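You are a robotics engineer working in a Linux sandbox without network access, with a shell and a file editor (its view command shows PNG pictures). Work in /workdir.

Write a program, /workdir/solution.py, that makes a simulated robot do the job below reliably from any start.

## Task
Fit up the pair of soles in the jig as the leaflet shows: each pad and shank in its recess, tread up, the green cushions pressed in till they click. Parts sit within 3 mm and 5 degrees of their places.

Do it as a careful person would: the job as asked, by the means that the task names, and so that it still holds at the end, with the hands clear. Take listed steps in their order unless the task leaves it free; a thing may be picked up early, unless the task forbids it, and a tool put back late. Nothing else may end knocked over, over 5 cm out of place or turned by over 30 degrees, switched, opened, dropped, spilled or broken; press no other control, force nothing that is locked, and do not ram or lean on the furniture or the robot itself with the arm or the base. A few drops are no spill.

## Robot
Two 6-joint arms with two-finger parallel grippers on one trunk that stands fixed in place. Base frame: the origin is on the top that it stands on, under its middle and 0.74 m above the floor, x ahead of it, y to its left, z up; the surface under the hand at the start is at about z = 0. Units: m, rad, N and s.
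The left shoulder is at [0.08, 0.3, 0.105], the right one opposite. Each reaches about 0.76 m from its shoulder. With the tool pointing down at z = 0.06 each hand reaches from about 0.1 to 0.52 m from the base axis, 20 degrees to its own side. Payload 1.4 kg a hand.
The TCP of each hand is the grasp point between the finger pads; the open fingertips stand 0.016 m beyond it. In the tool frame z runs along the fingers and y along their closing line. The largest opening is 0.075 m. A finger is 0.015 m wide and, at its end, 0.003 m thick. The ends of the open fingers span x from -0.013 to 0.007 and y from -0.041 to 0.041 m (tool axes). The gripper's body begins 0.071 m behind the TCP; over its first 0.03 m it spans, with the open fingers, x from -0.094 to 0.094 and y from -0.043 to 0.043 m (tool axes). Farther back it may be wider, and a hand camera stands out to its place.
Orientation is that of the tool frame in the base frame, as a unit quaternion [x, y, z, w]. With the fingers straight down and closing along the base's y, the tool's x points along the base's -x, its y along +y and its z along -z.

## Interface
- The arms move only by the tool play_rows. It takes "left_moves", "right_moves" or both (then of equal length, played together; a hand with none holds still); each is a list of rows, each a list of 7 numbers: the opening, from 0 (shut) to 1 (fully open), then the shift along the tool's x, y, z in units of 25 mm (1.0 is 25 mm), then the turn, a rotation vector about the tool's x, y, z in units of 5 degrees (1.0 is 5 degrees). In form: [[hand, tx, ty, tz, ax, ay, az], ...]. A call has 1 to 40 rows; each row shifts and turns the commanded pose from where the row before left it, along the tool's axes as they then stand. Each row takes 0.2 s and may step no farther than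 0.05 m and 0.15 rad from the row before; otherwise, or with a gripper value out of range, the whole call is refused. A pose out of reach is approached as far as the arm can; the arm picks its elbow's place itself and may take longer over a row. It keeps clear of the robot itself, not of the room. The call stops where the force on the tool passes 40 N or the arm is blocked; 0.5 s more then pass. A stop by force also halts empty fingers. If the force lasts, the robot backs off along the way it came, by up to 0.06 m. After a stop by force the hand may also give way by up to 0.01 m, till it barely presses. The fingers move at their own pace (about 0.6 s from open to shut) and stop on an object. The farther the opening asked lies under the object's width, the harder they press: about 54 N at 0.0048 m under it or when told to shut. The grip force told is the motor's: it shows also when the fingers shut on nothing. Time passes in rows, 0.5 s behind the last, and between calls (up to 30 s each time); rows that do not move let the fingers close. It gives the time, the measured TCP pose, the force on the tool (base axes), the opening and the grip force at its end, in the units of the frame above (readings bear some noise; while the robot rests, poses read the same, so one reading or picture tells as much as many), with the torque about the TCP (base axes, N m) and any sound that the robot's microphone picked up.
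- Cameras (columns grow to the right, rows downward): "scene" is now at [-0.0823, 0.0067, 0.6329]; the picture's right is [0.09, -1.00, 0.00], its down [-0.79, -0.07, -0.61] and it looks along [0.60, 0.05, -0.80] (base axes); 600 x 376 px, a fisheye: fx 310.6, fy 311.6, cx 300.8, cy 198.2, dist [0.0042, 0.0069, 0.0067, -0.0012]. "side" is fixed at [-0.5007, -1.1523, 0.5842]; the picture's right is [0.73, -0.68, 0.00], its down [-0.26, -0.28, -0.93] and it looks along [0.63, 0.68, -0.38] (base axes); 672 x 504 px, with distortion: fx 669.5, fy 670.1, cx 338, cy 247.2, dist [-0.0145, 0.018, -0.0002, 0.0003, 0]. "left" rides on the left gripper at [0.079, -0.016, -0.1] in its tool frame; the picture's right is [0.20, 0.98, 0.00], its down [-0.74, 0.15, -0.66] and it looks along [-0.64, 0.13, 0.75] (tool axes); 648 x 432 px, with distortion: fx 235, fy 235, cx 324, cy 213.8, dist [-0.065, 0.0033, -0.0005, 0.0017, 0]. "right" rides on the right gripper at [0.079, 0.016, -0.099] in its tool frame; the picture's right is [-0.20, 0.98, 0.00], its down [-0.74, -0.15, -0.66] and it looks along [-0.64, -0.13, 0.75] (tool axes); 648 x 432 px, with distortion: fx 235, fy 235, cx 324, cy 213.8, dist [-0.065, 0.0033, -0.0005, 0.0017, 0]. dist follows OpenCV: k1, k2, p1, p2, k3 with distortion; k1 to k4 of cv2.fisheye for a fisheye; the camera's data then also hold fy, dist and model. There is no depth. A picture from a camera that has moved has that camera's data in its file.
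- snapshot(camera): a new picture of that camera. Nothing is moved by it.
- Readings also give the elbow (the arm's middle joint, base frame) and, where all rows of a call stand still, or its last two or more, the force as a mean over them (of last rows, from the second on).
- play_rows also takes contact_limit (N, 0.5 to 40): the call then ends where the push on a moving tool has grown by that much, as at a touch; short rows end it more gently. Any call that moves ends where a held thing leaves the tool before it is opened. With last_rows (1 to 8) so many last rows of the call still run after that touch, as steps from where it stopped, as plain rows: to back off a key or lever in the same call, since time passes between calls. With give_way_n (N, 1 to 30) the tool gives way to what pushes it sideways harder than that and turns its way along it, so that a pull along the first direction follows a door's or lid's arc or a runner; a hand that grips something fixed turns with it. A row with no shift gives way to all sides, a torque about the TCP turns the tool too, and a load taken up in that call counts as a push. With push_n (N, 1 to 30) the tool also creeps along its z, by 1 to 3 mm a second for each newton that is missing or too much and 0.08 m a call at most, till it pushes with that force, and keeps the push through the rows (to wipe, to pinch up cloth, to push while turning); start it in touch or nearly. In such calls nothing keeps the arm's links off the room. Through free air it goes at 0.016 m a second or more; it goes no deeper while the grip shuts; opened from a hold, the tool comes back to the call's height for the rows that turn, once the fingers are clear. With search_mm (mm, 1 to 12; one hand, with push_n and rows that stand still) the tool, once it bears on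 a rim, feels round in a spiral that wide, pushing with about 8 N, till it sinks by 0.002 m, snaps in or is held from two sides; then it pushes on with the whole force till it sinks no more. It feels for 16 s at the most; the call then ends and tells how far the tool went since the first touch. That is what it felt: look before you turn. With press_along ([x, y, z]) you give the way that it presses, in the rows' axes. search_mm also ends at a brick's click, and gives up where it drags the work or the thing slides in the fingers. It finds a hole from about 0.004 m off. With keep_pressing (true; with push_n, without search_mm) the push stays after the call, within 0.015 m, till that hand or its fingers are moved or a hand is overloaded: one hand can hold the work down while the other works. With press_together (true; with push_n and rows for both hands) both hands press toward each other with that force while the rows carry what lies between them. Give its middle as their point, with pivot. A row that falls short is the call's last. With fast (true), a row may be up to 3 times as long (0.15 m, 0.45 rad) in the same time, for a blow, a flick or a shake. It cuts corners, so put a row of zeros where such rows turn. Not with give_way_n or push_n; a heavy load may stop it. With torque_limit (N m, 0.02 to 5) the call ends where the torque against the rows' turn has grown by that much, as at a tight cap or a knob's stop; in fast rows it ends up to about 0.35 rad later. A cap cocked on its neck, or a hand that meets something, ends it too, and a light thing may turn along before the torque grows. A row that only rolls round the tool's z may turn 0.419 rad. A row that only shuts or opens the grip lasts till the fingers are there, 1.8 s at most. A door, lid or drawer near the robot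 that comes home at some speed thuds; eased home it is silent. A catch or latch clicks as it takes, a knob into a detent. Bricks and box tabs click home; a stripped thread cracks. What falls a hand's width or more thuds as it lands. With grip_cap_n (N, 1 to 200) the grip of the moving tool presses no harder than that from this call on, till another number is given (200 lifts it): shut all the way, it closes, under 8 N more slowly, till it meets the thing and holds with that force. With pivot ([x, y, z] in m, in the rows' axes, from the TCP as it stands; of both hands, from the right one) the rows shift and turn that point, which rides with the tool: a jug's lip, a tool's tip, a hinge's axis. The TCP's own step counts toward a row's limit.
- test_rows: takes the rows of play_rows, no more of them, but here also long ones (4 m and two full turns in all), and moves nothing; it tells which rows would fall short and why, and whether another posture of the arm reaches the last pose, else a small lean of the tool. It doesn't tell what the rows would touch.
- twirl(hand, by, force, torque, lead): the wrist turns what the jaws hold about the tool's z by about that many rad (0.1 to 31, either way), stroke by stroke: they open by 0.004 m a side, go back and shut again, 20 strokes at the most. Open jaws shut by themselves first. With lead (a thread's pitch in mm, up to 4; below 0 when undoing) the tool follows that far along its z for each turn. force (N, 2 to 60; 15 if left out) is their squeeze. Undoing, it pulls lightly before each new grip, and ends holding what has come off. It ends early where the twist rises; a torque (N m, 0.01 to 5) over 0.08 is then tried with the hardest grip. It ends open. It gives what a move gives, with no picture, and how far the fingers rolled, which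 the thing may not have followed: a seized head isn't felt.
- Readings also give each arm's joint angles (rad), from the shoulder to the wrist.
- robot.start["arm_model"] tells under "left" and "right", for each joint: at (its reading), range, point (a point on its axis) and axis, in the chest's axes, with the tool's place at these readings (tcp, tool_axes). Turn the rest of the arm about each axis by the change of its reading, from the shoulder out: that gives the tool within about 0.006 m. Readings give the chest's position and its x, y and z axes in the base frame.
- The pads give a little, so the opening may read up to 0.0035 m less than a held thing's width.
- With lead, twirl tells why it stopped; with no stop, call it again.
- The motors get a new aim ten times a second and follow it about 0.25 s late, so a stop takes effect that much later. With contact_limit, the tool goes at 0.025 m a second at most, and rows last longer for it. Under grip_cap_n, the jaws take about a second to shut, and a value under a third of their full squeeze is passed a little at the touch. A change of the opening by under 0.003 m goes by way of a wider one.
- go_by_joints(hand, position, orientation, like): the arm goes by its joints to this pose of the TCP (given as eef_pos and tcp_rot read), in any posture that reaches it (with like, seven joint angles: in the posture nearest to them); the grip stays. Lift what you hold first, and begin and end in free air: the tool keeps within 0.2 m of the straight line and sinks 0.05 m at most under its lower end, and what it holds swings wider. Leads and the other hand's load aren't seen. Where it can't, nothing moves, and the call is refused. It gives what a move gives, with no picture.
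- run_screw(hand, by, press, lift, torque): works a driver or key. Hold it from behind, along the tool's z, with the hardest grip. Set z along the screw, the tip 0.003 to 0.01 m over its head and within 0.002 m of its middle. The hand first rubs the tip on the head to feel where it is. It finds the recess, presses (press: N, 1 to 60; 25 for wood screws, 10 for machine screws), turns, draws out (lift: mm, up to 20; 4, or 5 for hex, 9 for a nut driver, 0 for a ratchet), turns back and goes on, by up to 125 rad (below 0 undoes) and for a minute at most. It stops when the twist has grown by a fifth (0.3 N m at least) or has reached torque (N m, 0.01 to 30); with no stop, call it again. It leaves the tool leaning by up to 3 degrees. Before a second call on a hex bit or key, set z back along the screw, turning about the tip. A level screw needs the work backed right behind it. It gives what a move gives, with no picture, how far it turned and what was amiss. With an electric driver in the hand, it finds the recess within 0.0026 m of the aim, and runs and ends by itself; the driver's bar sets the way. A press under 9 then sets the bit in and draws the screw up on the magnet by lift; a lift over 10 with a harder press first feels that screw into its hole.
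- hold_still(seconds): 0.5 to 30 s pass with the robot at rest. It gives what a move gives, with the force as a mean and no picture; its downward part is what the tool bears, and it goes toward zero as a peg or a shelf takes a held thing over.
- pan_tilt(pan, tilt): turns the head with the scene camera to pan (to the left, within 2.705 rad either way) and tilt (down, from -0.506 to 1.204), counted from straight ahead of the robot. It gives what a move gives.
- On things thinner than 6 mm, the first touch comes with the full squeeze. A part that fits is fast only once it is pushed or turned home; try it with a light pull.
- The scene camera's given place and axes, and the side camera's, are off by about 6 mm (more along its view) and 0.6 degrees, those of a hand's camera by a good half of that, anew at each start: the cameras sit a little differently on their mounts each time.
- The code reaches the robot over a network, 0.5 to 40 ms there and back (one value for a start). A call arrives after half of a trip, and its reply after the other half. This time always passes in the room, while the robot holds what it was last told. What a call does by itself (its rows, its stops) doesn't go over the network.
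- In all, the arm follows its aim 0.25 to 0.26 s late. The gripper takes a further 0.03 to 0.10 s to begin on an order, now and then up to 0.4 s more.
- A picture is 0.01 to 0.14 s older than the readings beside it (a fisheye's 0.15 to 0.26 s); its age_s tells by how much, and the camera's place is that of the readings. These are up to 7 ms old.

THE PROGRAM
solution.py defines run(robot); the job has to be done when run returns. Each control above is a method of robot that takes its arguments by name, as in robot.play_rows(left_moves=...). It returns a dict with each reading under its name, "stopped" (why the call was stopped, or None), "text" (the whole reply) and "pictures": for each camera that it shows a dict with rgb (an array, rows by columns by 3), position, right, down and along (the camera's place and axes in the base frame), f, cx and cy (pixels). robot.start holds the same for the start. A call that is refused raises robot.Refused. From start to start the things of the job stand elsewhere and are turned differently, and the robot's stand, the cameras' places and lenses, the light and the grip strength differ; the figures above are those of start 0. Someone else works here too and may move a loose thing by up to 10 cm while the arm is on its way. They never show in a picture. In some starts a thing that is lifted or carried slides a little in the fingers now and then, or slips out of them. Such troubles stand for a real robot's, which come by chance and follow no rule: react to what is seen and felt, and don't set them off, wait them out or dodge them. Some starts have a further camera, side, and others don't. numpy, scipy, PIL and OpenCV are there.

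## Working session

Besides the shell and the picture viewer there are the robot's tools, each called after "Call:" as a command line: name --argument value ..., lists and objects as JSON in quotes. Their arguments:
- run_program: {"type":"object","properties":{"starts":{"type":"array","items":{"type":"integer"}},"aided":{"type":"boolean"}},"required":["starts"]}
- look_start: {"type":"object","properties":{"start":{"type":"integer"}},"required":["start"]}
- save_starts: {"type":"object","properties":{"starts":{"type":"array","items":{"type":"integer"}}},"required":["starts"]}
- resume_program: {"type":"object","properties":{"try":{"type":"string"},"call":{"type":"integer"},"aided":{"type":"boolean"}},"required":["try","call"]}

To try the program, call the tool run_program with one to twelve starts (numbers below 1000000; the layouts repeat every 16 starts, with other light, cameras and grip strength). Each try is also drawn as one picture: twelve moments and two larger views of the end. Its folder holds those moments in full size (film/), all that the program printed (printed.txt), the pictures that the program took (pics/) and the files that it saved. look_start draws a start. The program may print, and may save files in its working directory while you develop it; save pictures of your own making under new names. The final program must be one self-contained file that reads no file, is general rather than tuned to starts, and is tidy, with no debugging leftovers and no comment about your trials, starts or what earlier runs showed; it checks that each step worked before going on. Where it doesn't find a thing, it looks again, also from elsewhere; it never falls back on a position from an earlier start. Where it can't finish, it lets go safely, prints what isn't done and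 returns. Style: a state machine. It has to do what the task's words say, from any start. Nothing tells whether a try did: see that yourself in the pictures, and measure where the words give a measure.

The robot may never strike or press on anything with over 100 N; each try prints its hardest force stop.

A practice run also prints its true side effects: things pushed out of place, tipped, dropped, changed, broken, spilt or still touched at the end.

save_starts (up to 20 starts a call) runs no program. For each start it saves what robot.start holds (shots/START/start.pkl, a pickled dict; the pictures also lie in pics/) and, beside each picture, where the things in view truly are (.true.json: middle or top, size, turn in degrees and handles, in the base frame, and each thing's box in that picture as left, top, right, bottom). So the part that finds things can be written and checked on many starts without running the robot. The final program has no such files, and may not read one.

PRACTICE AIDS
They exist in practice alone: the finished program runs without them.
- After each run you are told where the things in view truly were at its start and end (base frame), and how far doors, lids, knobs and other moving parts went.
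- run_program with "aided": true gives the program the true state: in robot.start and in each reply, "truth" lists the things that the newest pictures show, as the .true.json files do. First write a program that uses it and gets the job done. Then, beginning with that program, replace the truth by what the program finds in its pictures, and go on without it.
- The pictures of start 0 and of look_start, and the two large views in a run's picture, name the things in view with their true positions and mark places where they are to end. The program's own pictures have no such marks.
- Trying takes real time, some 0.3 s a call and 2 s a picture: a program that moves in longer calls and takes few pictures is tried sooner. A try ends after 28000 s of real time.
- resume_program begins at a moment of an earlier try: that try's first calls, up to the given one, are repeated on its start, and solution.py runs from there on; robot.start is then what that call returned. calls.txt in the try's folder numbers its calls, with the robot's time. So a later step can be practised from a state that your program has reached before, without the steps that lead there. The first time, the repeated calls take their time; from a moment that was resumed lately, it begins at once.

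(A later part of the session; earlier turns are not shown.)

```bash
cd /workdir; sed -n 1080,1510p solution.py
```

```text
        """Turns the arm to the back, where it hides the least of the table from the head."""
        self.rest(2.3)
        self.travel(np.array([2.3 * SIDE[self.hand], 0.45, 1.25, 1.35, 0, 0]), 0.1)


# ------------------------------------------------------------------------------------------------- calibration

class Calibration:
    """A Kalman filter over both arms' models and the jig's place, fed with the hand cameras' views of the jig."""

    def __init__(self, arms, room):
        self.arms, self.room = arms, room
        self.slots = {hand: np.r_[30 * k:30 * k + 30, 60:63] for k, hand in enumerate(arms)}
        self.state = np.r_[MODEL_USUAL, MODEL_USUAL, room.jig[:2, 3], heading(room.jig)]
        self.covariance = np.diag(np.r_[MODEL_SPREAD, MODEL_SPREAD, 0.02, 0.02, 0.04] ** 2)
        self.random = np.random.default_rng(0)
        for arm in arms.values():
            self.update(arm, lambda x, arm=arm: (arm.tool_at(arm.joints(HOME, 0, x), x)
                                                 - forward(arm.hand, HOME))[:3, 3], np.eye(3) * 0.004 ** 2)

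    def update(self, arm, miss, noise):
        """Takes in a measurement: `miss` of the arm's part of the state is zero but for noise."""
        slot, state = self.slots[arm.hand], self.state
        for _ in range(3):
            value, J = jacobian(lambda d: miss(state[slot] + d), 33)
            H = np.zeros((len(value), 63))
            H[:, slot] = J
            spread = H @ self.covariance @ H.T + noise
            surprise = value + H @ (self.state - state)
            gain = self.covariance @ H.T @ np.linalg.inv(spread)
            state = self.state - gain @ surprise
        if surprise @ np.linalg.solve(spread, surprise) > 80:
            return False
        self.state, self.covariance = state, self.covariance - gain @ spread @ gain.T
        for hand, each in self.arms.items():
            each.model = state[self.slots[hand]][:30]
        self.room.jig = flat(state[60], state[61], 0, state[62])
        return True

    @staticmethod
    def jig_in_camera(arm, u, side, x):
        return inv(arm.camera_on(arm.tool_at(arm.joints(u, side, x), x), x)) @ flat(x[30], x[31], 0, x[32])

    def sensitivity(self, arm, u, side):
        x = self.state[self.slots[arm.hand]]
        M = self.jig_in_camera(arm, u, side, x)
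        return jacobian(lambda d: gap(M, self.jig_in_camera(arm, u, side, x + d)), 33)[1]

    def doubt(self, arm):
        slot = self.slots[arm.hand]
        return self.covariance[np.ix_(slot, slot)]

    def search(self, view, spread):
        """The jig's pose in a view, among random poses around the expected one, drawn ever closer to the best."""
        rim, inward = (a[::3] for a in pocket_edges())
        border = Outline(box(JIG_HALF), 0.015)
        pale, dark = rim - 0.005 * inward, rim + 0.007 * inward
        inside, outside = (at_height(border.grown(d), JIG_TOP) for d in (-0.007, 0.012))
        shade = cv2.GaussianBlur(view.bright, (0, 0), 1.5)
        plate = cv2.GaussianBlur(sharpened(view.likeness(DARK)), (0, 0), 2.5)

        def contrast(field, Ms, high, low, scale):
            a, b = (view.pixels(X @ Ms[:, :3, :3].transpose(0, 2, 1) + Ms[:, None, :3, 3]) for X in (high, low))
            steps = np.clip((sample(field, a) - sample(field, b)) / scale, -1, 1)
            return np.mean(steps * (view.shows(a) & view.shows(b)), 1)

        M, mean = inv(view.place) @ self.room.jig, np.zeros(6)
        for count in (1500, 600, 400, 400, 400):
            draws = self.random.multivariate_normal(mean, spread, count, check_valid="ignore")
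            Ms = np.array([M @ step(d) for d in draws])
            score = contrast(shade, Ms, pale, dark, 0.2) + 0.5 * contrast(plate, Ms, inside, outside, 2.0)
            best = draws[np.argsort(score)[-20:]]
            mean, spread = best.mean(0), np.cov(best.T) + 0.1 * spread
        return view.place @ M @ step(mean)

    def observe(self, arm):
        """Takes a picture of the jig and learns from it; tells whether that worked."""
        view, u, side = arm.look(8), arm.u, arm.side
        J = self.sensitivity(arm, u, side)
        jitter = JOINT_NOISE ** 2 * J[:, OFFSET] @ J[:, OFFSET].T
        spread = J @ self.doubt(arm) @ J.T + jitter
        guess = self.search(view, 2 * spread) if np.trace(spread[:3, :3]) > 0.002 ** 2 else self.room.jig
        fit = Fit(view, view.rgb[..., 0], guess, pocket_edges(), (7, 5, 3, 2, 2), IN_SPACE, 4)
        if fit.support < 0.6 or fit.seen < 0.2:
            return False
        M = inv(view.place) @ fit.pose
        noise = np.linalg.inv(fit.information + np.eye(6)) + jitter + np.diag([2e-4] * 3 + [7e-4] * 3) ** 2
        return self.update(arm, lambda x: gap(M, self.jig_in_camera(arm, u, side, x)), noise)

    def viewpoints(self, arm, count=120):
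        """Random postures from which the hand camera sees most of the jig's pockets."""
        rim, found = pocket_edges()[0][::8], []
        for _ in range(40000):
            draw = self.random.uniform
            place = BASE[arm.hand] * [1, 1, 0] + rz(draw(-1.5, 1.5)) @ [draw(0.15, 0.58), 0, draw(0.07, 0.2)]
            if norm(place - self.room.jig[:3, 3]) > 0.42:
                continue
            T = pose(rotmat([*self.random.normal(0, 0.35, 2), 0]) @ rz(draw(-np.pi, np.pi)) @ DOWN, place)
            x, y, z = apply(inv(arm.camera_on(T)) @ self.room.jig, rim).T
            in_sight = (np.abs(x) < 1.3 * z) & (y > -0.85 * z) & (y < np.where(np.abs(x) < 0.6 * z, 0.0, 0.5) * z)
            q = arm.solve(T) if in_sight.mean() > 0.6 else None
            if q is not None and arm.clearance(q) > 0.04 and arm.lowest(q) > 0.06:
                found.append(q)
                if len(found) == count:
                    break
        return found

    def interest(self, arm):
        """Weights on the state whose product with its covariance is the mean square error of work on the table."""
        x, rows = self.state[self.slots[arm.hand]], []
        for yaw, (shoulder, elbow), roll in itertools.product((-0.7, 0.3), ((0.3, 2.3), (1.0, 1.1)), (-1.5, 0, 1.5)):
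            u = np.array([yaw * SIDE[arm.hand], shoulder, elbow, np.pi - shoulder - elbow, 0, roll])
            T = arm.tool_at(arm.joints(u, 0, x), x)
            J = jacobian(lambda d: gap(T, arm.tool_at(arm.joints(u, 0, x + d), x + d)), 33)[1]
            rows.append(J[2:5] * [[1], [0.1], [0.1]])
        rows.append(np.eye(33)[12:14])
        rows = np.vstack(rows)
        return rows.T @ rows / 12

    def calibrate(self, arm, views=12):
        """Visits the viewpoints that tell most, until the arm is known well enough."""
        postures, interest = self.viewpoints(arm), self.interest(arm)
        Js = [self.sensitivity(arm, q, 0) for q in postures]
        learnt = 0
        for _ in range(2 * views):
            doubt = self.doubt(arm)
            if learnt >= views or not postures:
                break
            height = 0.06 if learnt > 1 else 0.1

            def worth(k):
                J = Js[k]
                noise = JOINT_NOISE ** 2 * J[:, OFFSET] @ J[:, OFFSET].T + np.diag([4e-4] * 3 + [2e-3] * 3) ** 2
                gain = np.trace(interest @ doubt @ J.T @ np.linalg.solve(J @ doubt @ J.T + noise, J @ doubt))
                return gain * (arm.lowest(postures[k]) > height) / (3 + np.abs(postures[k] - arm.q).max())

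            best = max(range(len(postures)), key=worth)
            Js.pop(best)
            path = arm.route(postures.pop(best), height + 0.01)
            if path is not None:
                arm.follow(path)
                learnt += self.observe(arm)
        return learnt >= views // 2


# ---------------------------------------------------------------------------------------------------- planning

GRIP_HEIGHT, PUSH_HEIGHT, LONGEST_PUSH, EASY, HARD = 0.0043, 0.003, 0.07, 1.8, 6.0
GRASP_TILTS = np.radians([0, -10, 10, -20, 20, -30, 30, -36, -42])


class Thing:
    """An item on the table or the jig. Its shape is None until a close look has told how it lies.

    It is missing, and counts only as an obstacle, from when a close look fails to make it out until it is seen again.
    """

    def __init__(self, kind, T, shape=None, missing=False):
        self.kind, self.pose, self.shape, self.missing = kind, T, shape, missing
        self.moves = self.pushes = self.presses = self.setbacks = self.misses = 0
        self.support, self.clicked = 0.0, False

    @property
    def xy(self):
        return self.pose[:2, 3]

    @property
    def top(self):
        return self.pose[:3, 3] + SHAPES[self.kind, 1].height * UP

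    @property
    def on_table(self):
        return self.pose[2, 3] < 0.006

    def footprint(self):
        if self.shape is None:
            angles = np.arange(16) * np.pi / 8
            return self.xy + (SHAPES[self.kind, 1].radius + 0.005) * np.column_stack([np.cos(angles), np.sin(angles)])
        return apply(self.pose, at_height(self.shape.outline.points, 0))[:, :2]


class Relief:
    """A map of how high things stand on the table."""

    def __init__(self, room, arms, things):
        self.room, self.low, self.spacing = room, np.array([-0.2, -1.1]), 0.002
        self.heights = np.zeros((550, 1100), np.float32)
        areas = [(apply(room.jig, at_height(box(JIG_HALF), 0))[:, :2], JIG_TOP)]
        feet = [apply(arm.foot(), BASE[arm.hand])[:2] for arm in arms.values()]
        areas += [(foot + box(BASE_PLATE_HALF), BASE_PLATE_TOP) for foot in feet]
        areas += [(thing.footprint(), thing.top[2]) for thing in things]
        for points, height in sorted(areas, key=lambda area: area[1]):
            cv2.fillPoly(self.heights, [np.int32(16 * (points - self.low)[:, ::-1] / self.spacing)], height, shift=4)
        self.padded = cv2.dilate(self.heights, np.ones((3, 3)))
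        self.distances = cv2.distanceTransform(np.uint8(self.heights == 0), cv2.DIST_L2, 5) * self.spacing

    def cells(self, X):
        index = np.int32((X[..., :2] - self.low) / self.spacing + 0.5)
        return np.clip(index[..., 0], 0, 549), np.clip(index[..., 1], 0, 1099)

    def headroom(self, X):
        return np.min(X[:, 2] - self.padded[self.cells(X)])

    def space(self, X):
        """How far points are from anything else on the table and from its ends."""
        sideways = TABLE_HALF - np.abs(X[:, 1] - self.room.jig[1, 3])
        return min(self.distances[self.cells(X)].min(), self.room.clearance(X), sideways.min(), X[:, 0].min())

    def free_places(self, shape, start, goal):
        """Poses on the table with room around an item, the handiest on the way between two points first."""
        rim = at_height(np.vstack([shape.outline.points[::4], 0.5 * shape.outline.points[::8]]), 0)
        spots = Grid((0.14, -0.7), (0.53, 0.71), 0.02).at(0.0).reshape(-1, 3)
        detours = norm(spots[:, :2] - start) + norm(spots[:, :2] - goal) + np.abs(spots[:, 0] - 0.3)
        for spot in spots[np.argsort(detours)]:
            if self.space(spot[None]) > 0.04:
                for yaw in np.radians(np.arange(0, 360, 20)):
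                    T = flat(*spot, yaw)
                    if self.space(apply(T, rim)) > 0.018:
                        yield T


def awkwardness(arm, tool, width, relief=None, least_height=0.016, least_clearance=0.015):
    """How awkward it is to come down to a tool pose; infinite where it cannot be done."""
    q = arm.solve(tool)
    if q is None or arm.slack(q) < 0.04:
        return np.inf
    body = apply(tool, BODY)
    height = body[:, 2].min()
    if height < least_height or relief is not None and relief.headroom(body) < 0.006:
        return np.inf
    clearance = arm.clearance(q, width)
    if clearance < least_clearance or arm.solve(hover(tool, 0.035)) is None:
        return np.inf
    return (0.02 / arm.slack(q) + 0.1 * abs(q[5]) + max(0.0, 1.4 - q[2]) + max(0.0, 0.04 - clearance) / 0.02
            + max(0.0, 0.035 - height) / 0.03 + arm.aversion(tool))


class Grasp:
    """One way for an arm to hold an item: the tool's pose in the item's frame."""

    def __init__(self, arm, shape, grip, flip, tilt, spare):
        point, angle, self.width = grip
        self.arm, self.shape, self.tilt = arm, shape, tilt
        self.rough = all(grip is not other for other in shape.grips)
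        R = rz(angle - np.pi / 2 + flip) @ ry(tilt) @ DOWN
        rim = FINGER_RIM @ R.T
        height = 0.0125 if shape.kind == "midsole" else GRIP_HEIGHT
        touching = rim[rim[:, 2] - rim[:, 2].min() < shape.height - height]
        middle = (touching.min(0) + touching.max(0)) / 2
        self.tool = pose(R, np.array([*point, height]) - [*middle[:2], rim[:, 2].min()])
        self.opening = min(self.width + spare, FULL_OPENING)
        self.points = np.vstack([finger_points(self.opening - 0.004), finger_points(self.opening + 0.002)])

    def strain(self, T, relief=None):
        """How awkward the grasp is with the item at a pose; infinite where it cannot be done."""
        tool = T @ self.tool
        strain = awkwardness(self.arm, tool, self.opening, relief)
        if np.isfinite(strain) and relief is not None and relief.headroom(apply(tool, self.points)) < 0.0005:
            return np.inf
        return strain + 2 * abs(self.tilt) + self.rough

    def strain_in_place(self, place):
        strain = self.strain(place) + (abs(self.tilt) > 0.4) if abs(self.tilt) < 0.55 and not self.rough else np.inf
        if self.shape.kind == "midsole" or not np.isfinite(strain):
            return strain
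        leads = rank_leads(self.arm, self.shape, inv(self.tool), self.width, place)
        return strain + (0.004 - leads[0][0]) / 0.002 if leads else np.inf


def grasps(arms, thing):
    spare = 0.02 if thing.on_table or thing.kind == "midsole" else 0.01
    return [Grasp(arm, thing.shape, grip, flip, tilt, spare) for tilt in GRASP_TILTS
            for grip in thing.shape.grips + thing.shape.rough_grips for arm in arms.values() for flip in (0, np.pi)]


def rank_leads(arm, shape, held, width, place):
    """Well-spaced bearings along which a held part can go corner first into its recess, best first, with their merits.

    A bearing is the better, the more leeway its corner has, the deeper the fingertips let it dip, and the less
    leverage it has to turn the part in the fingers.
    """
    tool = inv(held)
    tips = apply(tool, finger_points(width))
    options, ranked = [], []
    for lead, leeway in shape.leeways.items():
        stages = [shape.leaning(lead, LEAN, forward, height) for forward, height in
                  ((-BACK_OFF, 0), (-BACK_OFF, 0.017), (0.004, 0))]
        shallow = max(0.0, RECESS_DEPTH - apply(stages[0], tips)[:, 2].min())
        merit = leeway - 1.5 * shallow - 0.06 * abs(apply(held, shape.corner(lead))[0])
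        postures = (arm.solve(place @ T @ tool) for T in stages)
        possible = (q is not None and arm.slack(q) > 0.01 and arm.clearance(q, width) > 0.008 for q in postures)
        if merit > 0 and all(possible):
            options.append((merit, lead))
    for merit, lead in sorted(options, reverse=True):
        if all(abs(wrap(lead - other)) > 0.7 for _, other in ranked):
            ranked.append((merit, lead))
    return ranked


def plan_move(arms, thing, place, relief):
    """A grasp and a pose to take a thing to: its place if one grasp will do, else a free spot on the way."""
    every = grasps(arms, thing)
    at_start = {g: g.strain(thing.pose, relief) for g in every}
    first = sorted((g for g in every if np.isfinite(at_start[g])), key=at_start.get)
    if not first:
        return None, None
    at_place = {g: g.strain_in_place(place) for g in every}
    second = sorted((g for g in every if np.isfinite(at_place[g])), key=at_place.get)
    if not second:
        raise Setback(f"neither arm can put the {thing.shape.name} in its place")
    good = [g for g in second if at_place[g] < at_place[second[0]] + 1 + thing.moves]
    direct = [g for g in good if g in first and g.arm.solve(thing.pose @ g.tool)[2] > 0.9]
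    if direct and (thing.on_table or thing.kind == "midsole"):
        return min(direct, key=lambda g: at_start[g] + at_place[g]), place
    options = []
    for T in relief.free_places(thing.shape, thing.xy, place[:2, 3]):
        onward = min(g.strain(T, relief) + at_place[g] for g in good[:4])
        if np.isfinite(onward):
            grasp = min(first[:8], key=lambda g: g.strain(T, relief) + at_start[g])
            cost = grasp.strain(T, relief) + at_start[grasp] + onward
            if np.isfinite(cost):
                options.append((cost, grasp, T))
        if len(options) == 80:
            break
    return min(options, key=lambda option: option[0])[1:] if options else (None, None)


def fingertips_on(arm, point, tilt, roll=0.0, swivel=0.0):
    """The tool's pose with the shut fingertips on a point, slanting away from the arm's base by a tilt."""
    x, y = point[:2] - BASE[arm.hand][:2]
    R = rz(np.arctan2(y, x) + swivel) @ ry(-tilt) @ DOWN @ rz(roll)
    return pose(R, point - TIP * R[:, 2])


def fingertips_behind(thing, R, ahead, margin):
    """The pose of a tool with shut fingers that is ready to push a thing in a direction."""
    X = finger_points(0.0, 12) @ R.T
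    lift = thing.pose[2, 3] + PUSH_HEIGHT - X[:, 2].min()
    axes = np.column_stack([ahead, np.cross(UP, ahead)])[:2]
    low, rim = X[X[:, 2] + lift < thing.top[2], :2] @ axes, thing.footprint() @ axes
    across = rim[:, 1].mean() - low[:, 1].mean()
    offsets = rim[:, None] - low - [0, across]
    along = offsets[np.abs(offsets[..., 1]) < 0.003, 0].min() - margin
    return pose(R, [*axes @ [along, across], lift])


def pushes(arms, thing, relief, bearable):
    """Ways to push a thing toward where it can be gripped with bearable strain, as (cost, arm, tool pose, shift)."""
    rim, tips = at_height(thing.footprint(), thing.pose[2, 3]), finger_points(0.0)
    every = [g for g in grasps(arms, thing) if 2 * abs(g.tilt) + g.rough < bearable - 0.6]

    def cost(arm, tool):
        strain = awkwardness(arm, tool, 0.0, relief, 0.011, 0.015 if bearable == EASY else 0.008)
        free = np.isfinite(strain) and relief.headroom(apply(tool, tips)) > 0.001
        return strain + np.arccos(-tool[2, 2]) if free else np.inf

    def way_to_go(ahead):
        """How far the thing must go in a direction to lie well within the room where it can be gripped."""
        within = False
        for distance in np.arange(0.02, 0.3, 0.02):
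            near = distance < LONGEST_PUSH + 0.02
            if near and relief.space(rim + distance * ahead) <= 0:
                break
            T = flat(*(distance * ahead)) @ thing.pose
            if bearable == EASY and berth(T[None, :3, 3]) < min(0.045, berth(thing.pose[None, :3, 3]) - 0.003):
                break
            in_front = T[0, 3] > (0.11 if bearable == EASY else 0.05)
            before, within = within, in_front and any(g.strain(T, relief if near else None) < bearable for g in every)
            if before and within:
                return distance
        return None

    stances = [(arm, fingertips_on(arm, thing.top, tilt, roll, swivel)) for arm in arms.values()
               for tilt in (0.19, -0.2, -0.45, 0.45, 0.7, 0.8, 0.87, 0.93)
               for roll in (0, 0.8, -0.8, 1.57, -1.57, 1.8, -1.8)
               for swivel in ((0, 0.2, -0.2) if bearable == EASY else np.arange(-0.75, 0.8, 0.15))]
    stances = [(arm, tool[:3, :3]) for arm, tool in stances if arm.solve(tool) is not None]
    ways = [(way_to_go(ahead), ahead) for ahead in (rz(bearing)[:, 0] for bearing in np.radians(np.arange(0, 360, 15)))]
    options = []
    for distance, ahead in sorted((way for way in ways if way[0]), key=lambda way: way[0]):
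        for (arm, R), margin in itertools.product(stances, (0.006, 0.001, -0.003)):
            tool, shift = fingertips_behind(thing, R, ahead, margin), (min(distance, LONGEST_PUSH) + margin) * ahead
            first = cost(arm, tool)
            if np.isfinite(first) and all(np.isfinite(cost(arm, flat(*(k * shift)) @ tool)) for k in (1, 0.67, 0.33)):
                options.append((first + 15 * distance - 150 * margin, arm, tool, shift))
        if len(options) > 60:
            break
    return sorted(options, key=lambda option: option[0])


def plan_push(arms, thing, relief):
    """An arm, its tool's pose behind a thing, and a shift that brings the thing toward where it can be gripped."""
    options = pushes(arms, thing, relief, EASY) or pushes(arms, thing, relief, HARD)
    if not options:
        raise Setback(f"neither arm can get at the {thing.shape.name}")
    return options[(thing.setbacks + thing.pushes // 4) % len(options)][1:]


def viewpoints(arms, target, distance):
    """Arms and joint angles that give a hand camera a clear view of a point, best first, each from another side."""
    options, ranked = [], []
    tilts, rolls = (0, 0.25, 0.5, 0.7, -0.25, -0.5), (0, 0.8, -0.8, 1.6, -1.6)
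    for arm, tilt, roll, aside, farther in itertools.product(arms.values(), tilts, rolls, (0, 0.5, -0.5),
                                                             (1, 1.25, 1.55)):
        R, ray = fingertips_on(arm, target, tilt, roll)[:3, :3], np.array([aside, -0.38, 1])
        T = pose(R, target - R @ apply(CAMERA_MOUNT[arm.hand], ray * distance * farther / norm(ray)))
        q = arm.solve(T)
        if q is not None and arm.clearance(q, FULL_OPENING) > 0.025 and arm.lowest(q) > max(0.055, target[2] + 0.025):
            eye = arm.camera_on(T)[:3, 3] - target
            cost = 10 * norm(eye) + 2 * norm(eye[:2]) / eye[2] + 0.5 * abs(aside) + 0.3 * np.abs(q - arm.q).max()
            options.append((cost + 0.1 * abs(roll) + max(0.0, 1.3 - q[2]) + arm.aversion(T), eye, arm, q))
    for _, eye, arm, q in sorted(options, key=lambda option: option[0]):
        if all(norm(eye - other) > 0.4 * distance for other, _, _ in ranked):
            ranked.append((eye, arm, q))
    return [(arm, q) for _, arm, q in ranked]


# ----------------------------------------------------------------------------------------------------- the job

TABLE = Grid((0.01, -0.95), (0.76, 0.85), 0.003)
NEARLY_ON_PLANE = (0.005, 0.005, 0.001, 0.002, 0.002, 0.02)
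SOLE_TOP = POCKET_FLOOR + MIDSOLE_HEIGHT
STAGES = (("midsole",), ("shank",), ("cushion",), ("heel pad", "inner pad", "outer pad", "toe pad"))
# Offsets in mm by which open fingers rock a midsole until it drops into its pocket.
ROCKING = [(0, 0), (3.5, 0), (0, 0), (-3.5, 0), (0, 0), (0, 5), (0, 10), (3, 9), (-3, 9), (0, 5), (0, 0), (0, -5),
           (0, -10), (3, -9), (-3, -9), (0, -5), (0, 0), (3.5, 0), (0, 0), (-3.5, 0), (0, 0)]
MOST_SETBACKS, MOST_SURVEYS, MOST_STEPS = 40, 12, 550


class Job:
    """The state machine. Each state is a method that returns the name of the next one."""
```

```bash
cd /workdir; sed -n 1510,1850p solution.py
```

```text
    """The state machine. Each state is a method that returns the name of the next one."""

    def __init__(self, robot):
        self.robot, self.room = robot, Room()
        self.arms = {hand: Arm(robot, hand, self.room) for hand in SIDE}
        self.arm = self.arms["left"]
        self.calibrated, self.head_seat = False, None
        self.loose, self.seated, self.inspected = [], {}, False
        self.thing = self.grasp = self.target = self.held = None
        self.setbacks = self.surveys = self.vain_surveys = 0

    def run(self, state="locate"):
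        for _ in range(MOST_STEPS):
            if state == "finish":
                break
            try:
                state = getattr(self, state)()
            except (Setback, ValueError, self.robot.Refused) as trouble:
                print(f"{state}: {trouble}")
                self.setbacks += 1
                self.arm.shun(1.2)
                if self.thing is not None:
                    self.thing.setbacks += 1
                state = "recover" if self.setbacks < MOST_SETBACKS else "finish"
        self.finish()

    # What is known.

    def open_seats(self, kinds):
        return [SHAPES[kind, mirror] for kind in kinds for mirror in (1, -1) if (kind, mirror) not in self.seated]

    def wanted(self):
        """The kinds that are still lacking in the first stage that is not yet done."""
        return next(([seat.kind for seat in self.open_seats(stage)] for stage in STAGES if self.open_seats(stage)), [])

    def candidates(self):
        """The loose things of a wanted kind or else, since black and grey look alike from afar, those that may be."""
        kinds, at_hand = self.wanted(), [thing for thing in self.loose if not thing.missing]
        dark = any(COLOUR.get(kind) in DARK for kind in kinds)
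        return ([thing for thing in at_hand if thing.kind in kinds]
                or [thing for thing in at_hand if dark and thing.shape is None and COLOUR[thing.kind] in DARK])

    def place_of(self, shape):
        base = self.room.jig if shape.kind == "midsole" else self.place_of(SHAPES["midsole", shape.mirror])
        return base @ shape.seat

    def everything(self):
        return self.loose + list(self.seated.values())

    def relief(self):
        """The relief of all things but the one in work."""
        return Relief(self.room, self.arms, [thing for thing in self.everything() if thing is not self.thing])

    def lose(self, thing):
        """Notes that a thing was not found where it was thought to lie."""
        thing.missing, thing.misses = True, thing.misses + 1
        if thing.kind == "midsole" and thing in self.loose:
            self.loose.remove(thing)

    def lying_at(self, xy, yaw):
        """The pose of a part that lies on whatever stands there."""
        soles = [thing for thing in self.seated.values() if thing.kind == "midsole"]
        relief = Relief(self.room, self.arms, soles)
        return flat(*xy, max(0.0, relief.heights[relief.cells(xy)] - 0.002), yaw)

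    def holding(self):
        return self.held is not None and self.arm.width > self.grasp.width - 0.012

    def has_clicked(self):
        """Notes and tells whether the item is a cushion that has clicked since it was brought over its place."""
        self.thing.clicked = self.thing.kind == "cushion" and self.room.clicked
        return self.thing.clicked

    # Looking.

    def use(self, arm):
        """Makes an arm the working one, with the other out of its way."""
        for other in self.arms.values():
            if other is not arm and other.q[0] * SIDE[other.hand] < REST_YAW - 0.1:
                other.rest()
        self.arm = arm

    def head_view(self, pan):
        self.robot.pan_tilt(pan=float(pan), tilt=0.98)
        self.robot.hold_still(seconds=0.5)
        view = View(self.robot.snapshot(camera="scene")["pictures"]["scene"])
        if self.head_seat is not None:
            view.place = view.place @ self.head_seat
        return view

    def hide_arms(self, view):
        cube = 0.035 * np.array(list(itertools.product((-1, 1), repeat=3)))
        for arm in self.arms.values():
            foot = apply(arm.foot(), BASE[arm.hand]) * [1, 1, 0]
            joints = np.vstack([foot + 0.035 * UP, apply(arm.foot(), np.array(links(arm.hand, arm.q)[:4]))])
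            for a, b in zip(joints, joints[1:]):
                view.hide(np.vstack([a + cube, b + cube]), 2)
            view.hide(arm.points(arm.tool), 4)
            view.hide(foot + at_height(box(BASE_PLATE_HALF), 0.01), 1)

    def hand_view(self, point, distance, skip=0):
        """A hand camera's view of a point, from the best place after so many others."""
        options = viewpoints(self.arms, point, distance)
        if not options:
            raise Setback("no hand camera can get a view of the place")
        arm, q = options[skip % len(options)]
        self.use(arm)
        arm.opening = 1.0
        arm.travel(q)
        return arm.look()

    def take_stock(self, view, grid):
        """Strikes out the things that a view shows to be gone, and lists those that are new in it."""
        self.room.hide_leaflet(view)
        table, (low, high) = view.likeness(["table"]), grid.xy[[0, -1], [0, -1]]
        for thing in [t for t in self.loose if np.all((low < t.xy) & (t.xy < high))]:
            uv = view.project(at_height(0.6 * thing.xy + 0.4 * thing.footprint(), thing.top[2] - 0.003))
            if view.shows(uv).all() and np.mean(sample(table, uv) > 0) > 0.8:
                self.loose.remove(thing)
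        soles = [thing.xy for thing in self.everything() if thing.kind == "midsole"]
        for score, shape, T in spot_midsoles(view) if len(soles) < 2 else []:
            if score > 0.3 and len(soles) < 2 and all(norm(T[:2, 3] - xy) > 0.06 for xy in soles):
                soles.append(T[:2, 3])
                self.loose.append(Thing("midsole", T, shape))
        relief = Relief(self.room, self.arms, [thing for thing in self.loose if thing.kind == "midsole"])
        for kind, xy in spot_parts(view, grid):
            known = [t for t in self.loose if t.kind != "midsole" and norm(xy - t.xy) < (0.045 if t.missing else 0.025)]
            for thing in known:
                if thing.missing:
                    thing.kind, thing.pose, thing.shape, thing.missing = kind, flat(*xy), None, False
            within_reach = min(norm(xy - base[:2]) for base in BASE.values()) < 0.77
            if not known and within_reach and relief.space(np.array([[*xy, 0]])) > 0.008:
                self.loose.append(Thing(kind, flat(*xy)))

    def search_jig(self, view):
        """Lists the lacking parts that a view shows lying on the jig, by their colours."""
        for thing in self.everything():
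            if thing.kind != "midsole" and not thing.missing:
                view.hide(apply(thing.pose, (thing.shape or SHAPES[thing.kind, 1]).hull()), 4)
        grid = Grid(self.room.jig[:2, 3] - 0.16, self.room.jig[:2, 3] + 0.16, 0.002)
        relief = Relief(self.room, self.arms, [thing for thing in self.seated.values() if thing.kind == "midsole"])
        ground = cv2.erode(relief.heights, np.ones((5, 5)))[relief.cells(grid.xy)]
        for kind in set(self.wanted()) & set(PARTS):
            coloured = view.from_above(view.likeness(own_colours(kind)), grid.at(SOLE_TOP + 0.005)) > 0
            for patch in patches(coloured & (ground > (JIG_TOP + 0.005 if COLOUR[kind] in DARK else 0.0)), grid):
                self.loose.append(Thing(kind, self.lying_at(grid.xy[patch > 0].mean(0), 0.0)))

    def refit(self, view, thing, reaches):
        if thing.kind == "midsole":
            return fit_midsole(view, thing.shape.mirror, thing.pose, (12,) + reaches, IN_SPACE)
        field = view.part_field(thing.kind, not thing.on_table and self.held is None)
        return fit_part(view, thing.shape, thing.pose, reaches, ON_PLANE, field)

    def matches(self, view, thing):
        """Shapes and fits of what looks like a thing in a view, the likeliest first."""
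        if thing.shape is not None:
            yield thing.shape, self.refit(view, thing, (8, 6, 4, 2, 2))
        others = [t.xy for t in self.loose if t is not thing and (t.kind == "midsole") == (thing.kind == "midsole")]

        def unclaimed(xy, radius):
            return all(norm(xy - other) > min(radius, norm(xy - thing.xy)) for other in others)

        if thing.kind == "midsole":
            self.room.hide_leaflet(view)
            for other in self.seated.values():
                view.hide(apply(other.pose, other.shape.hull()), 2)
            for z in (0.0, JIG_TOP):
                for score, shape, T in spot_midsoles(view, z):
                    if score > 0.3 and unclaimed(T[:2, 3], 0.06):
                        yield shape, fit_midsole(view, shape.mirror, T, (12, 8, 6, 4, 2, 2), IN_SPACE)
            return
        if not thing.on_table:
            yield identify_part(view, thing.kind, thing.xy, thing.pose[2, 3])
        spots = [xy for kind, xy in spot_parts(view, Grid(thing.xy - 0.16, thing.xy + 0.16, 0.0015))
                 if lookalikes(kind) == lookalikes(thing.kind) and unclaimed(xy, 0.025)]
        for xy in sorted(spots, key=lambda xy: norm(xy - thing.xy))[:3]:
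            yield identify_part(view, thing.kind, xy)

    def recognise(self, view, thing):
        """Finds a thing near where it is thought to lie, and notes its shape and pose; tells whether it was there."""
        for shape, fit in self.matches(view, thing):
            unmoved = shape is thing.shape and np.all(np.abs(gap(thing.pose, fit.pose)) < [0.006] * 3 + [0.1] * 3)
            solid = shape.kind == "midsole" or fit.pose[2, 3] < 0.006 or fills(view, shape, fit.pose)
            if solid and fit.support > max(0.35, 0.65 - 0.1 * unmoved - 0.12 * thing.misses) and fit.seen > 0.4:
                if thing.shape is None or shape.kind != thing.kind or shape.kind in HANDED:
                    thing.kind, thing.shape = shape.kind, shape
                thing.pose, thing.support = fit.pose, fit.support
                return True
        return False

    def sight_place(self, view, shape, T, near):
        """Where a view shows an item's place to be, leaving out the item itself at pose T; None if it doesn't show."""
        view.hide(apply(T, shape.hull()), 4)
        for other in self.seated.values():
            if other.kind != "midsole" or shape.kind == "midsole":
                view.hide(apply(other.pose, other.shape.hull()), 3)
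        base = near @ inv(shape.seat)
        if shape.kind == "midsole":
            fit = Fit(view, view.rgb[..., 0], base, pocket_edges(), (6, 4, 2, 2), NEARLY_ON_PLANE, 4)
        else:
            empty = [kind for kind in PARTS if (kind, shape.mirror) not in self.seated]
            fit = fit_midsole(view, shape.mirror, base, (7, 4, 2, 2), NEARLY_ON_PLANE, empty)
        return fit.pose @ shape.seat if fit.support > 0.55 and fit.seen > 0.12 else None

    def sits(self, view, thing):
        """Tells whether a view shows an item lying in its place."""
        shape, hidden = thing.shape, view.hidden.copy()
        place = self.sight_place(view, shape, thing.pose, thing.pose)
        view.hidden = hidden
        if shape.kind == "midsole":
            fit = self.refit(view, thing, (8, 5, 3, 2, 2))
            miss = np.abs(gap(thing.pose if place is None else place, fit.pose))
            return fit.support > 0.6 and bool(np.all(miss < [0.004, 0.004, 0.003, 0.015, 0.035, 0.03]))
        stray, seen = (np.inf, 0.0) if place is None else misfit(view, shape, place)
        return stray < 0.003 and seen > 0.6

    def confirm(self, thing, view):
        """Checks a placed item in a view and, if in doubt, in two more; lists it as loose if it is not in place."""
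        more = (self.hand_view(thing.top, look_distance(thing), k) for k in (0, 1))
        if any(self.sits(each, thing) for each in itertools.chain([view], more)):
            return True
        print(f"the {thing.shape.name} does not sit in its place")
        del self.seated[thing.kind, thing.shape.mirror]
        thing.pose = raised(thing.pose, 0.002)
        self.loose.append(thing)
        return False

    # Handling.

    def come_above(self, tool, height, onward=None):
        """Brings the tool to hover over a pose where it is to work, and from which it may have to go onward."""
        arm = self.arm
        above = arm.reach(hover(tool, height))
        arm.travel(arm.lifted(above, TRAVEL_HEIGHT))
        arm.rehearse(tool, tool if onward is None else onward)
        arm.follow(arm.leg(arm.q, above, 0.0))

    def carry_to_target(self):
        self.come_above(raised(self.target, 0.02) @ inv(self.held), 0.0, self.target @ inv(self.held))
        if not self.holding():
            raise Setback(f"the {self.thing.kind} is no longer in the fingers")

    def shut_on(self, tolerance):
        """Brings the open fingers to rest around the item and shuts them; tells by how much they miss their height."""
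        thing, grasp, arm = self.thing, self.grasp, self.arm
        tool = thing.pose @ grasp.tool
        for _ in range(2):
            arm.settle(tool, across=0.0025, height=0.8 * tolerance, turn=0.02, tries=3)
            arm.play([arm.resting(0.4)])
            if abs(arm.tool[2, 3] - tool[2, 3]) < tolerance:
                break
        arm.grip(0.0)
        if abs(arm.width - grasp.width + 0.0015) > (0.008 if grasp.rough else 0.005):
            arm.grip(grasp.opening)
            raise Setback(f"the fingers missed the {thing.kind}")
        thing.pose = flat(*(gap(tool, arm.tool)[1] * tool[:2, 1])) @ thing.pose
        return abs(arm.tool[2, 3] - tool[2, 3])

    def let_go(self, extra):
        """Takes the strain off the arm, so that the opened fingers stay clear of the item, and draws them away."""
        arm = self.arm
        arm.play([arm.resting(0.4)])
        arm.load, self.held, arm.opening = np.zeros((0, 3)), None, min(1.0, (arm.width + extra) / FULL_OPENING)
        arm.play([arm.aim])
        arm.withdraw(0.03)

    def rock_in(self):
        """Lowers the held midsole onto its pocket, loosens the grip and rocks it until it drops in."""
        arm = self.arm

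        def at(height, x=0.0, y=0.0):
            return arm.reach(self.target @ flat(x, y, height) @ inv(self.held))

        self.see_held()
        self.aim_again()
        arm.follow([at(JIG_TOP - POCKET_FLOOR + above) for above in (0.008, 0.004, 0.001, -0.002)])
        arm.grip(arm.width + 0.003)
        arm.follow([at(0.003, x / 1000, y / 1000) for x, y in ROCKING for _ in range(2)])

    def lead_in(self, lead):
        """Dips the held part's corner into its recess, pushes that against the wall and lays the part down."""
        arm, shape = self.arm, self.thing.shape
        ahead, corner = self.target[:3, :3] @ rz(lead)[:, 0], shape.corner(lead)

        def tool(tilt, forward, height, twist=0.0):
            return self.target @ shape.leaning(lead, tilt * LEAN, forward, height, twist) @ inv(self.held)

        def pushing(T, push, press):
            return arm.pushing(T, push * ahead - press * UP)

        arm.follow([arm.reach(tool(tilt, -BACK_OFF, 0.017)) for tilt in (0.25, 0.5, 0.75, 0.9, 1, 1)]
                   + [arm.reach(tool(1, -BACK_OFF, height)) for height in (0.015, 0.013, 0.011, 0.009)])
        poised = tool(1, -BACK_OFF, 0.009)
        if norm((apply(arm.tool @ self.held, corner) - apply(poised @ self.held, corner))[:2]) > 0.002:
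            arm.settle(poised, across=0.0015, height=0.0025, turn=0.015, tries=3)
        arm.follow([arm.reach(tool(1, -BACK_OFF, height)) for height in (0.007, 0.005, 0.003, 0.001, 0)]
                   + [pushing(tool(1, -BACK_OFF, 0), 0, press) for press in (0.7, 1.5)])
        landing = 1.5 * RECESS_DEPTH / np.ptp(shape.outline.points @ rz(lead)[:2, 0]) / LEAN
        arm.follow([pushing(tool(1, k * 0.0005 - (1 - k) * BACK_OFF, 0), 2.5 * k, 1.5) for k in (0.25, 0.5, 0.75, 1, 1)]
                   + [pushing(tool(tilt, 0.0005, 0), 2.5, 2) for tilt in np.linspace(1, landing, 7)])
        arm.follow([pushing(tool(landing * (1 - k), 0.0005, 0, WIGGLE * np.sin(6 * np.pi * k)), 2.2, 3)
                    for k in np.linspace(0, 1, 25)[1:]] + 2 * [pushing(tool(0, 0, 0), 0, 3)])

    def fit_in(self):
        """Leads the held part into its recess, and tries again from another side where it does not sink in."""
        arm, shape = self.arm, self.thing.shape
        leads = [lead for _, lead in rank_leads(arm, shape, self.held, arm.width, self.target)]
        for lead in (3 * leads[:2])[:3]:
            if self.aim_again() is None:
                raise Setback(f"the recess of the {shape.name} was not seen")
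            self.lead_in(lead)
            if self.has_sunk() or self.has_clicked():
                return
            arm.follow([arm.pushing(self.target @ inv(self.held), -force * UP) for force in (5, 8, 11, 11, 7, 3)])
            if self.has_sunk() or self.has_clicked():
                return
            arm.glide(raised(self.target, 0.018) @ inv(self.held), 0.005)
        raise Setback(f"the {shape.name} did not go into its recess")

    def has_sunk(self):
        """Tells whether the held part is down in its recess."""
        miss = self.aim_again()
        if not self.holding():
            raise Setback(f"the {self.thing.kind} is no longer in the fingers")
        return miss is not None and miss[2] < 0.0021 and norm(miss[:2]) < (0.0045 if miss[2] < 0.001 else 0.0025)

    def aim_again(self):
        """Looks at the held item's place and corrects the target; gives the item's offset from it, or None."""
        T = self.arm.tool @ self.held
        place = self.sight_place(self.arm.look(), self.thing.shape, T, self.target)
        if place is None:
            return None
        self.target = place
        return gap(place, T)

    # The states.

    def locate(self):
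        """Finds the jig and the leaflet with the head camera."""
        for arm in self.arms.values():
            arm.rest()
```

```bash
cd /workdir; sed -n 1840,2140p solution.py
```

```text
        if place is None:
            return None
        self.target = place
        return gap(place, T)

    # The states.

    def locate(self):
        """Finds the jig and the leaflet with the head camera."""
        for arm in self.arms.values():
            arm.rest()
        for pan in (0.0, -0.3, 0.3):
            view = self.head_view(pan)
            score, self.room.jig = spot_jig(view, Grid((0.1, -0.6), (0.64, 0.6), 0.006))
            self.room.leaflet = spot_leaflet(view, self.room.jig)
            if score > 0.3 and self.room.leaflet is not None:
                return "calibrate"
        raise Setback("the jig and its leaflet were not seen")

    def calibrate(self):
        """Learns both arms' errors on the jig, and then the head camera's."""
        seen_at, calibration = self.room.jig, Calibration(self.arms, self.room)
        for arm in self.arms.values():
            self.use(arm)
            if not calibration.calibrate(arm):
                raise Setback(f"the {arm.hand} hand's camera did not find the jig")
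            arm.park()
        view = self.head_view(0.0)
        freedom = (0.01, 0.01, 0.006, 0.003, 0.003, 0.03)
        fit = Fit(view, view.rgb[..., 0], seen_at, pocket_edges(), (4, 3, 2, 2), freedom, 4)
        self.head_seat = inv(view.place) @ self.room.jig @ inv(fit.pose) @ view.place
        view.place = view.place @ self.head_seat
        leaflet = spot_leaflet(view, self.room.jig)
        self.room.leaflet = self.room.jig @ inv(fit.pose) @ self.room.leaflet if leaflet is None else leaflet
        self.calibrated = True
        return "choose"

    def choose(self):
        """Takes up the nearest item of the first stage that is not yet done."""
        if not self.calibrated:
            return "locate"
        for thing in self.seated.values():
            if thing.kind == "cushion" and not thing.clicked and thing.presses < 3:
                self.thing = thing
                return "press"
        self.thing, things = None, self.candidates()
        if not self.wanted():
            return "finish" if self.inspected else "inspect"
        if not things:
            return "survey" if self.surveys < MOST_SURVEYS and self.vain_surveys < 6 else "finish"
        self.thing = min(things, key=lambda t: norm(t.xy - self.arm.tool[:2, 3]) + 2 * t.on_table + t.setbacks // 2)
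        return "find"

    def survey(self):
        """Looks for loose things with the head camera and, where that was in vain, with the hand cameras."""
        self.surveys, self.vain_surveys = self.surveys + 1, self.vain_surveys + 1
        if self.vain_surveys % 2:
            for arm in self.arms.values():
                if arm.q[0] * SIDE[arm.hand] < 2.1:
                    arm.park()
            for pan in (0.0, 0.55, -0.55):
                view = self.head_view(pan)
                self.hide_arms(view)
                self.take_stock(view, TABLE)
            return "choose"
        middle, skip = self.room.jig[:3, 3], self.vain_surveys // 2 - 1
        self.search_jig(self.hand_view(middle + SOLE_TOP * UP, 0.27, skip))
        for x, y in itertools.product((0.13, 0.36, 0.58), (-0.5, -0.24, 0.24, 0.5)):
            if self.candidates():
                break
            point = np.array([x, middle[1] + y, 0])
            self.take_stock(self.hand_view(point, 0.27, skip), Grid(point[:2] - 0.2, point[:2] + 0.2, 0.002))
        return "choose"

    def find(self):
        """Takes a close look at the chosen item and at what lies around it."""
        thing = self.thing
        for attempt, farther in enumerate((1, 1.4, 1)):
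            view = self.hand_view(thing.top, farther * look_distance(thing), attempt + thing.misses)
            found = self.recognise(view, thing)
            if found:
                break
        self.take_stock(view, Grid(thing.xy - 0.13, thing.xy + 0.13, 0.002))
        if not found:
            self.lose(thing)
            return "choose"
        for other in [t for t in self.loose if t.shape is None and norm(t.xy - thing.xy) < 0.1]:
            if not other.misses:
                self.recognise(view, other)
            if norm(other.xy - thing.xy) < (0.032 if other.shape is None else 0.015):
                self.loose.remove(other)
        return "plan" if thing.kind in self.wanted() and thing in self.loose else "choose"

    def plan(self):
        """Settles which sole the item is for, how to grip it and where to take it."""
        thing = self.thing
        if thing.kind not in HANDED:
            seats = self.open_seats([thing.kind])
            thing.shape = min(seats, key=lambda shape: norm(self.place_of(shape)[:2, 3] - thing.xy))
        if (thing.kind, thing.shape.mirror) in self.seated:
            thing.shape = None
            self.lose(thing)
            raise Setback(f"the place of this {thing.kind} is taken")
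        place, plan = self.place_of(thing.shape), (None, None)
        for turn in np.radians([0, 45, -45, 90]) if thing.kind == "cushion" else [None]:
            if turn is not None:
                thing.pose = flat(*thing.pose[:3, 3], heading(place) + turn)
            plan = plan_move(self.arms, thing, place, self.relief())
            if plan[0] is not None:
                break
        self.grasp, self.target = plan
        return "fetch" if self.grasp is None else "pick"

    def has_moved(self):
        """Looks at the item from just above it, and tells whether it is no longer where the plan needs it."""
        thing, expected, shape, support = self.thing, self.thing.pose, self.thing.shape, self.thing.support
        found = self.recognise(self.arm.look(), thing) and thing.shape is shape
        poorer_view = thing.support < support - 0.12 and norm(gap(expected, thing.pose)[3:]) < 0.35
        if thing.kind == "cushion" or poorer_view and thing.kind != "midsole":
            thing.pose = flat(*thing.pose[:3, 3], heading(expected))
        moved = gap(expected, thing.pose)
        if found and norm(moved[:3]) < 0.012 and norm(moved[3:]) < 0.12:
            return False
        self.arm.shun(1)
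        return True

    def fetch(self):
        """Pushes an item that cannot be gripped where it lies, with the shut fingertips behind it."""
        thing = self.thing
        arm, tool, shift = plan_push(self.arms, thing, self.relief())
        self.use(arm)
        arm.opening, planned = 0.0, thing.xy
        self.come_above(tool, 0.035, flat(*shift) @ tool)
        if self.has_moved():
            return "find"
        tool = flat(*(thing.xy - planned), -0.001 * min(thing.pushes, 4)) @ tool
        thing.pushes += 1
        arm.follow(arm.line(hover(tool, 0.015)) + [arm.reach(hover(tool, d)) for d in (0.01, 0.006, 0.003, 0)])
        arm.settle(tool, across=0.004, height=0.0015, turn=0.05, tries=2)
        tool = flat(*shift) @ tool
        arm.glide(tool, 0.005)
        thing.pose = flat(*shift) @ thing.pose
        arm.withdraw(0.035)
        return "find"

    def pick(self):
        """Grips the item, lifts it and sees how it sits in the fingers."""
        thing, grasp, arm = self.thing, self.grasp, self.grasp.arm
        self.use(arm)
        arm.opening = grasp.opening / FULL_OPENING
        self.come_above(thing.pose @ grasp.tool, 0.035)
        if self.has_moved():
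            return "find"
        tool, to_place = thing.pose @ grasp.tool, self.target[2, 3] > 0.005
        tolerance = 0.0013 if to_place and thing.kind != "midsole" else 0.0022
        arm.follow(arm.line(hover(tool, 0.015)) + [arm.reach(hover(tool, d)) for d in (0.008, 0.003, 0.001)])
        if self.shut_on(tolerance) > 1.6 * tolerance:
            arm.grip(grasp.opening)
            self.shut_on(tolerance)
        self.held = inv(arm.tool) @ thing.pose
        arm.load, thing.moves = apply(self.held, thing.shape.hull()), thing.moves + 1
        arm.withdraw(0.03)
        if not self.see_held() and to_place and thing.moves < 4:
            raise Setback(f"the {thing.kind} does not sit in the fingers as it should")
        return "place" if to_place else "set_down"

    def see_held(self):
        """Notes how the item sits in the fingers; tells whether that could be seen."""
        arm, thing, view = self.arm, self.thing, self.arm.look()
        expected, fits = arm.tool @ self.held, []
        for slide, turn in itertools.product((0, 0.007, -0.007, 0.014, -0.014), (0, 0.2, -0.2)):
            thing.pose = flat(*(slide * arm.tool[:2, 0])) @ expected @ flat(0, 0, 0, turn)
            fit = self.refit(view, thing, (7, 5, 3, 2, 2))
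            moved = gap(expected, fit.pose)
            fits.append((fit.support - 8 * norm(moved[:3]) - 0.2 * norm(moved[3:]), fit))
            if fit.support > 0.75:
                break
        fit = max(fits, key=lambda pair: pair[0])[1]
        thing.pose = fit.pose if fit.support > 0.45 else expected
        self.held = inv(arm.tool) @ thing.pose
        arm.load = apply(self.held, thing.shape.hull())
        return fit.support > 0.45

    def set_aside(self):
        """Chooses a free spot on the table for the held item."""
        arm, xy = self.arm, self.arm.tool[:2, 3]
        relief = self.relief()
        costs = ((awkwardness(arm, T @ inv(self.held), arm.width + 0.016, relief), T)
                 for T in relief.free_places(self.thing.shape, xy, xy))
        options = list(itertools.islice((option for option in costs if np.isfinite(option[0])), 60))
        if not options:
            raise Setback(f"there is no room to put the {self.thing.kind} down")
        self.target = min(options, key=lambda option: option[0])[1]
        return "set_down"

    def set_down(self):
        """Puts the held item on the table, to be gripped anew."""
        arm, thing = self.arm, self.thing
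        self.carry_to_target()
        arm.glide(raised(self.target, -0.002) @ inv(self.held), 0.008)
        T = arm.tool @ self.held
        if T[2, 3] > 0.0055:
            self.loose.append(Thing("toe pad", flat(*T[:2, 3]), missing=True))
            raise Setback(f"something lies where the {thing.kind} was to be put down")
        thing.pose = flat(*T[:2, 3], 0, heading(T))
        self.let_go(0.016)
        return "find"

    def place(self):
        """Puts the held item into its pocket or recess."""
        thing, shape = self.thing, self.thing.shape
        self.carry_to_target()
        self.room.clicked, thing.presses = False, 0
        try:
            self.rock_in() if shape.kind == "midsole" else self.fit_in()
        except Setback:
            if not self.has_clicked():
                raise
        self.loose.remove(thing)
        thing.pose, self.seated[shape.kind, shape.mirror] = self.place_of(shape), thing
        self.vain_surveys, self.inspected = 0, False
        self.let_go(0.009)
        return "check" if shape.kind == "midsole" or self.has_clicked() else "press"

    def check(self):
        """Sees whether the item just put in lies in its place."""
        if not self.has_clicked():
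            self.confirm(self.thing, self.arm.look())
        return "choose"

    def press(self):
        """Presses a part down with the shut fingertips; a cushion harder and harder, until it clicks."""
        thing = self.thing
        thing.presses += 1
        arm = min(self.arms.values(), key=lambda arm: norm(thing.xy - BASE[arm.hand][:2]) - 0.1 * (arm is self.arm))
        self.use(arm)
        arm.opening = 0.0
        tool = min((fingertips_on(arm, thing.top, tilt) for tilt in (0.19, 0.35, 0.5)),
                   key=lambda T: awkwardness(arm, T, 0.0) + 4 * T[2, 2])
        self.come_above(tool, 0.035)
        place = self.sight_place(arm.look(), thing.shape, thing.pose, thing.pose)
        if place is not None:
            tool = flat(*(place[:3, 3] - thing.pose[:3, 3])) @ tool
        arm.follow(arm.line(hover(tool, 0.012)) + [arm.reach(hover(tool, d)) for d in (0.008, 0.005, 0.004)])
        arm.settle(hover(tool, 0.004), across=0.002, height=0.002, turn=0.05, tries=2)
        for force in (5, 10, 16, 23, 30) if thing.kind == "cushion" else (6, 12):
            arm.follow([arm.pushing(tool, -(force - less) * UP) for less in (4, 2, 0, 0)])
            if self.has_clicked():
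                break
        arm.follow([arm.pushing(tool, -force * k * UP) for k in (0.7, 0.4, 0.15, 0)]
                   + [arm.reach(hover(tool, d)) for d in (0.005, 0.015, 0.03)])
        arm.grip(FULL_OPENING)
        return "check"

    def inspect(self):
        """Goes over all parts once more, since later work may have upset them."""
        view = None
        for thing in sorted(self.seated.values(), key=lambda t: (t.shape.mirror, t.xy[0])):
            if thing.kind not in ("midsole", "cushion") and (view is None or not self.sits(view, thing)):
                view = self.hand_view(thing.top + [0.03, 0, 0], 0.22)
                if not self.confirm(thing, view):
                    return "choose"
        self.inspected = True
        return "choose"

    def recover(self):
        """Gets the hand clear after a setback, and keeps track of what it held."""
        arm = self.arm
        if self.held is not None and not self.holding():
            T = arm.tool @ self.held
            self.thing.pose = self.lying_at(T[:2, 3], heading(T))
            arm.load, self.held = np.zeros((0, 3)), None
        arm.rise()
        if self.held is None and self.thing is not None and self.thing.setbacks > 1:
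            arm.rest()
        return "set_aside" if self.held is not None else "choose"

    def finish(self):
        """Puts down what is still held, takes the hands clear and tells what is not done."""
        steps = [self.set_aside, self.set_down] if self.holding() else []
        for action in steps + [self.arm.rest] + [arm.rest for arm in self.arms.values() if arm is not self.arm]:
            try:
                action()
            except (Setback, ValueError, self.robot.Refused) as trouble:
                print(f"finish: {trouble}")
        undone = [f"{shape.name} not in place" for shape in self.open_seats(KINDS)]
        undone += [f"{thing.shape.name} not clicked in" for thing in self.seated.values()
                   if thing.kind == "cushion" and not thing.clicked]
        print("not done: " + ", ".join(undone) if undone else "both soles are fitted up")


def look_distance(thing):
    return 0.27 if thing.kind == "midsole" else 0.19


def run(robot):
    Job(robot).run()
```

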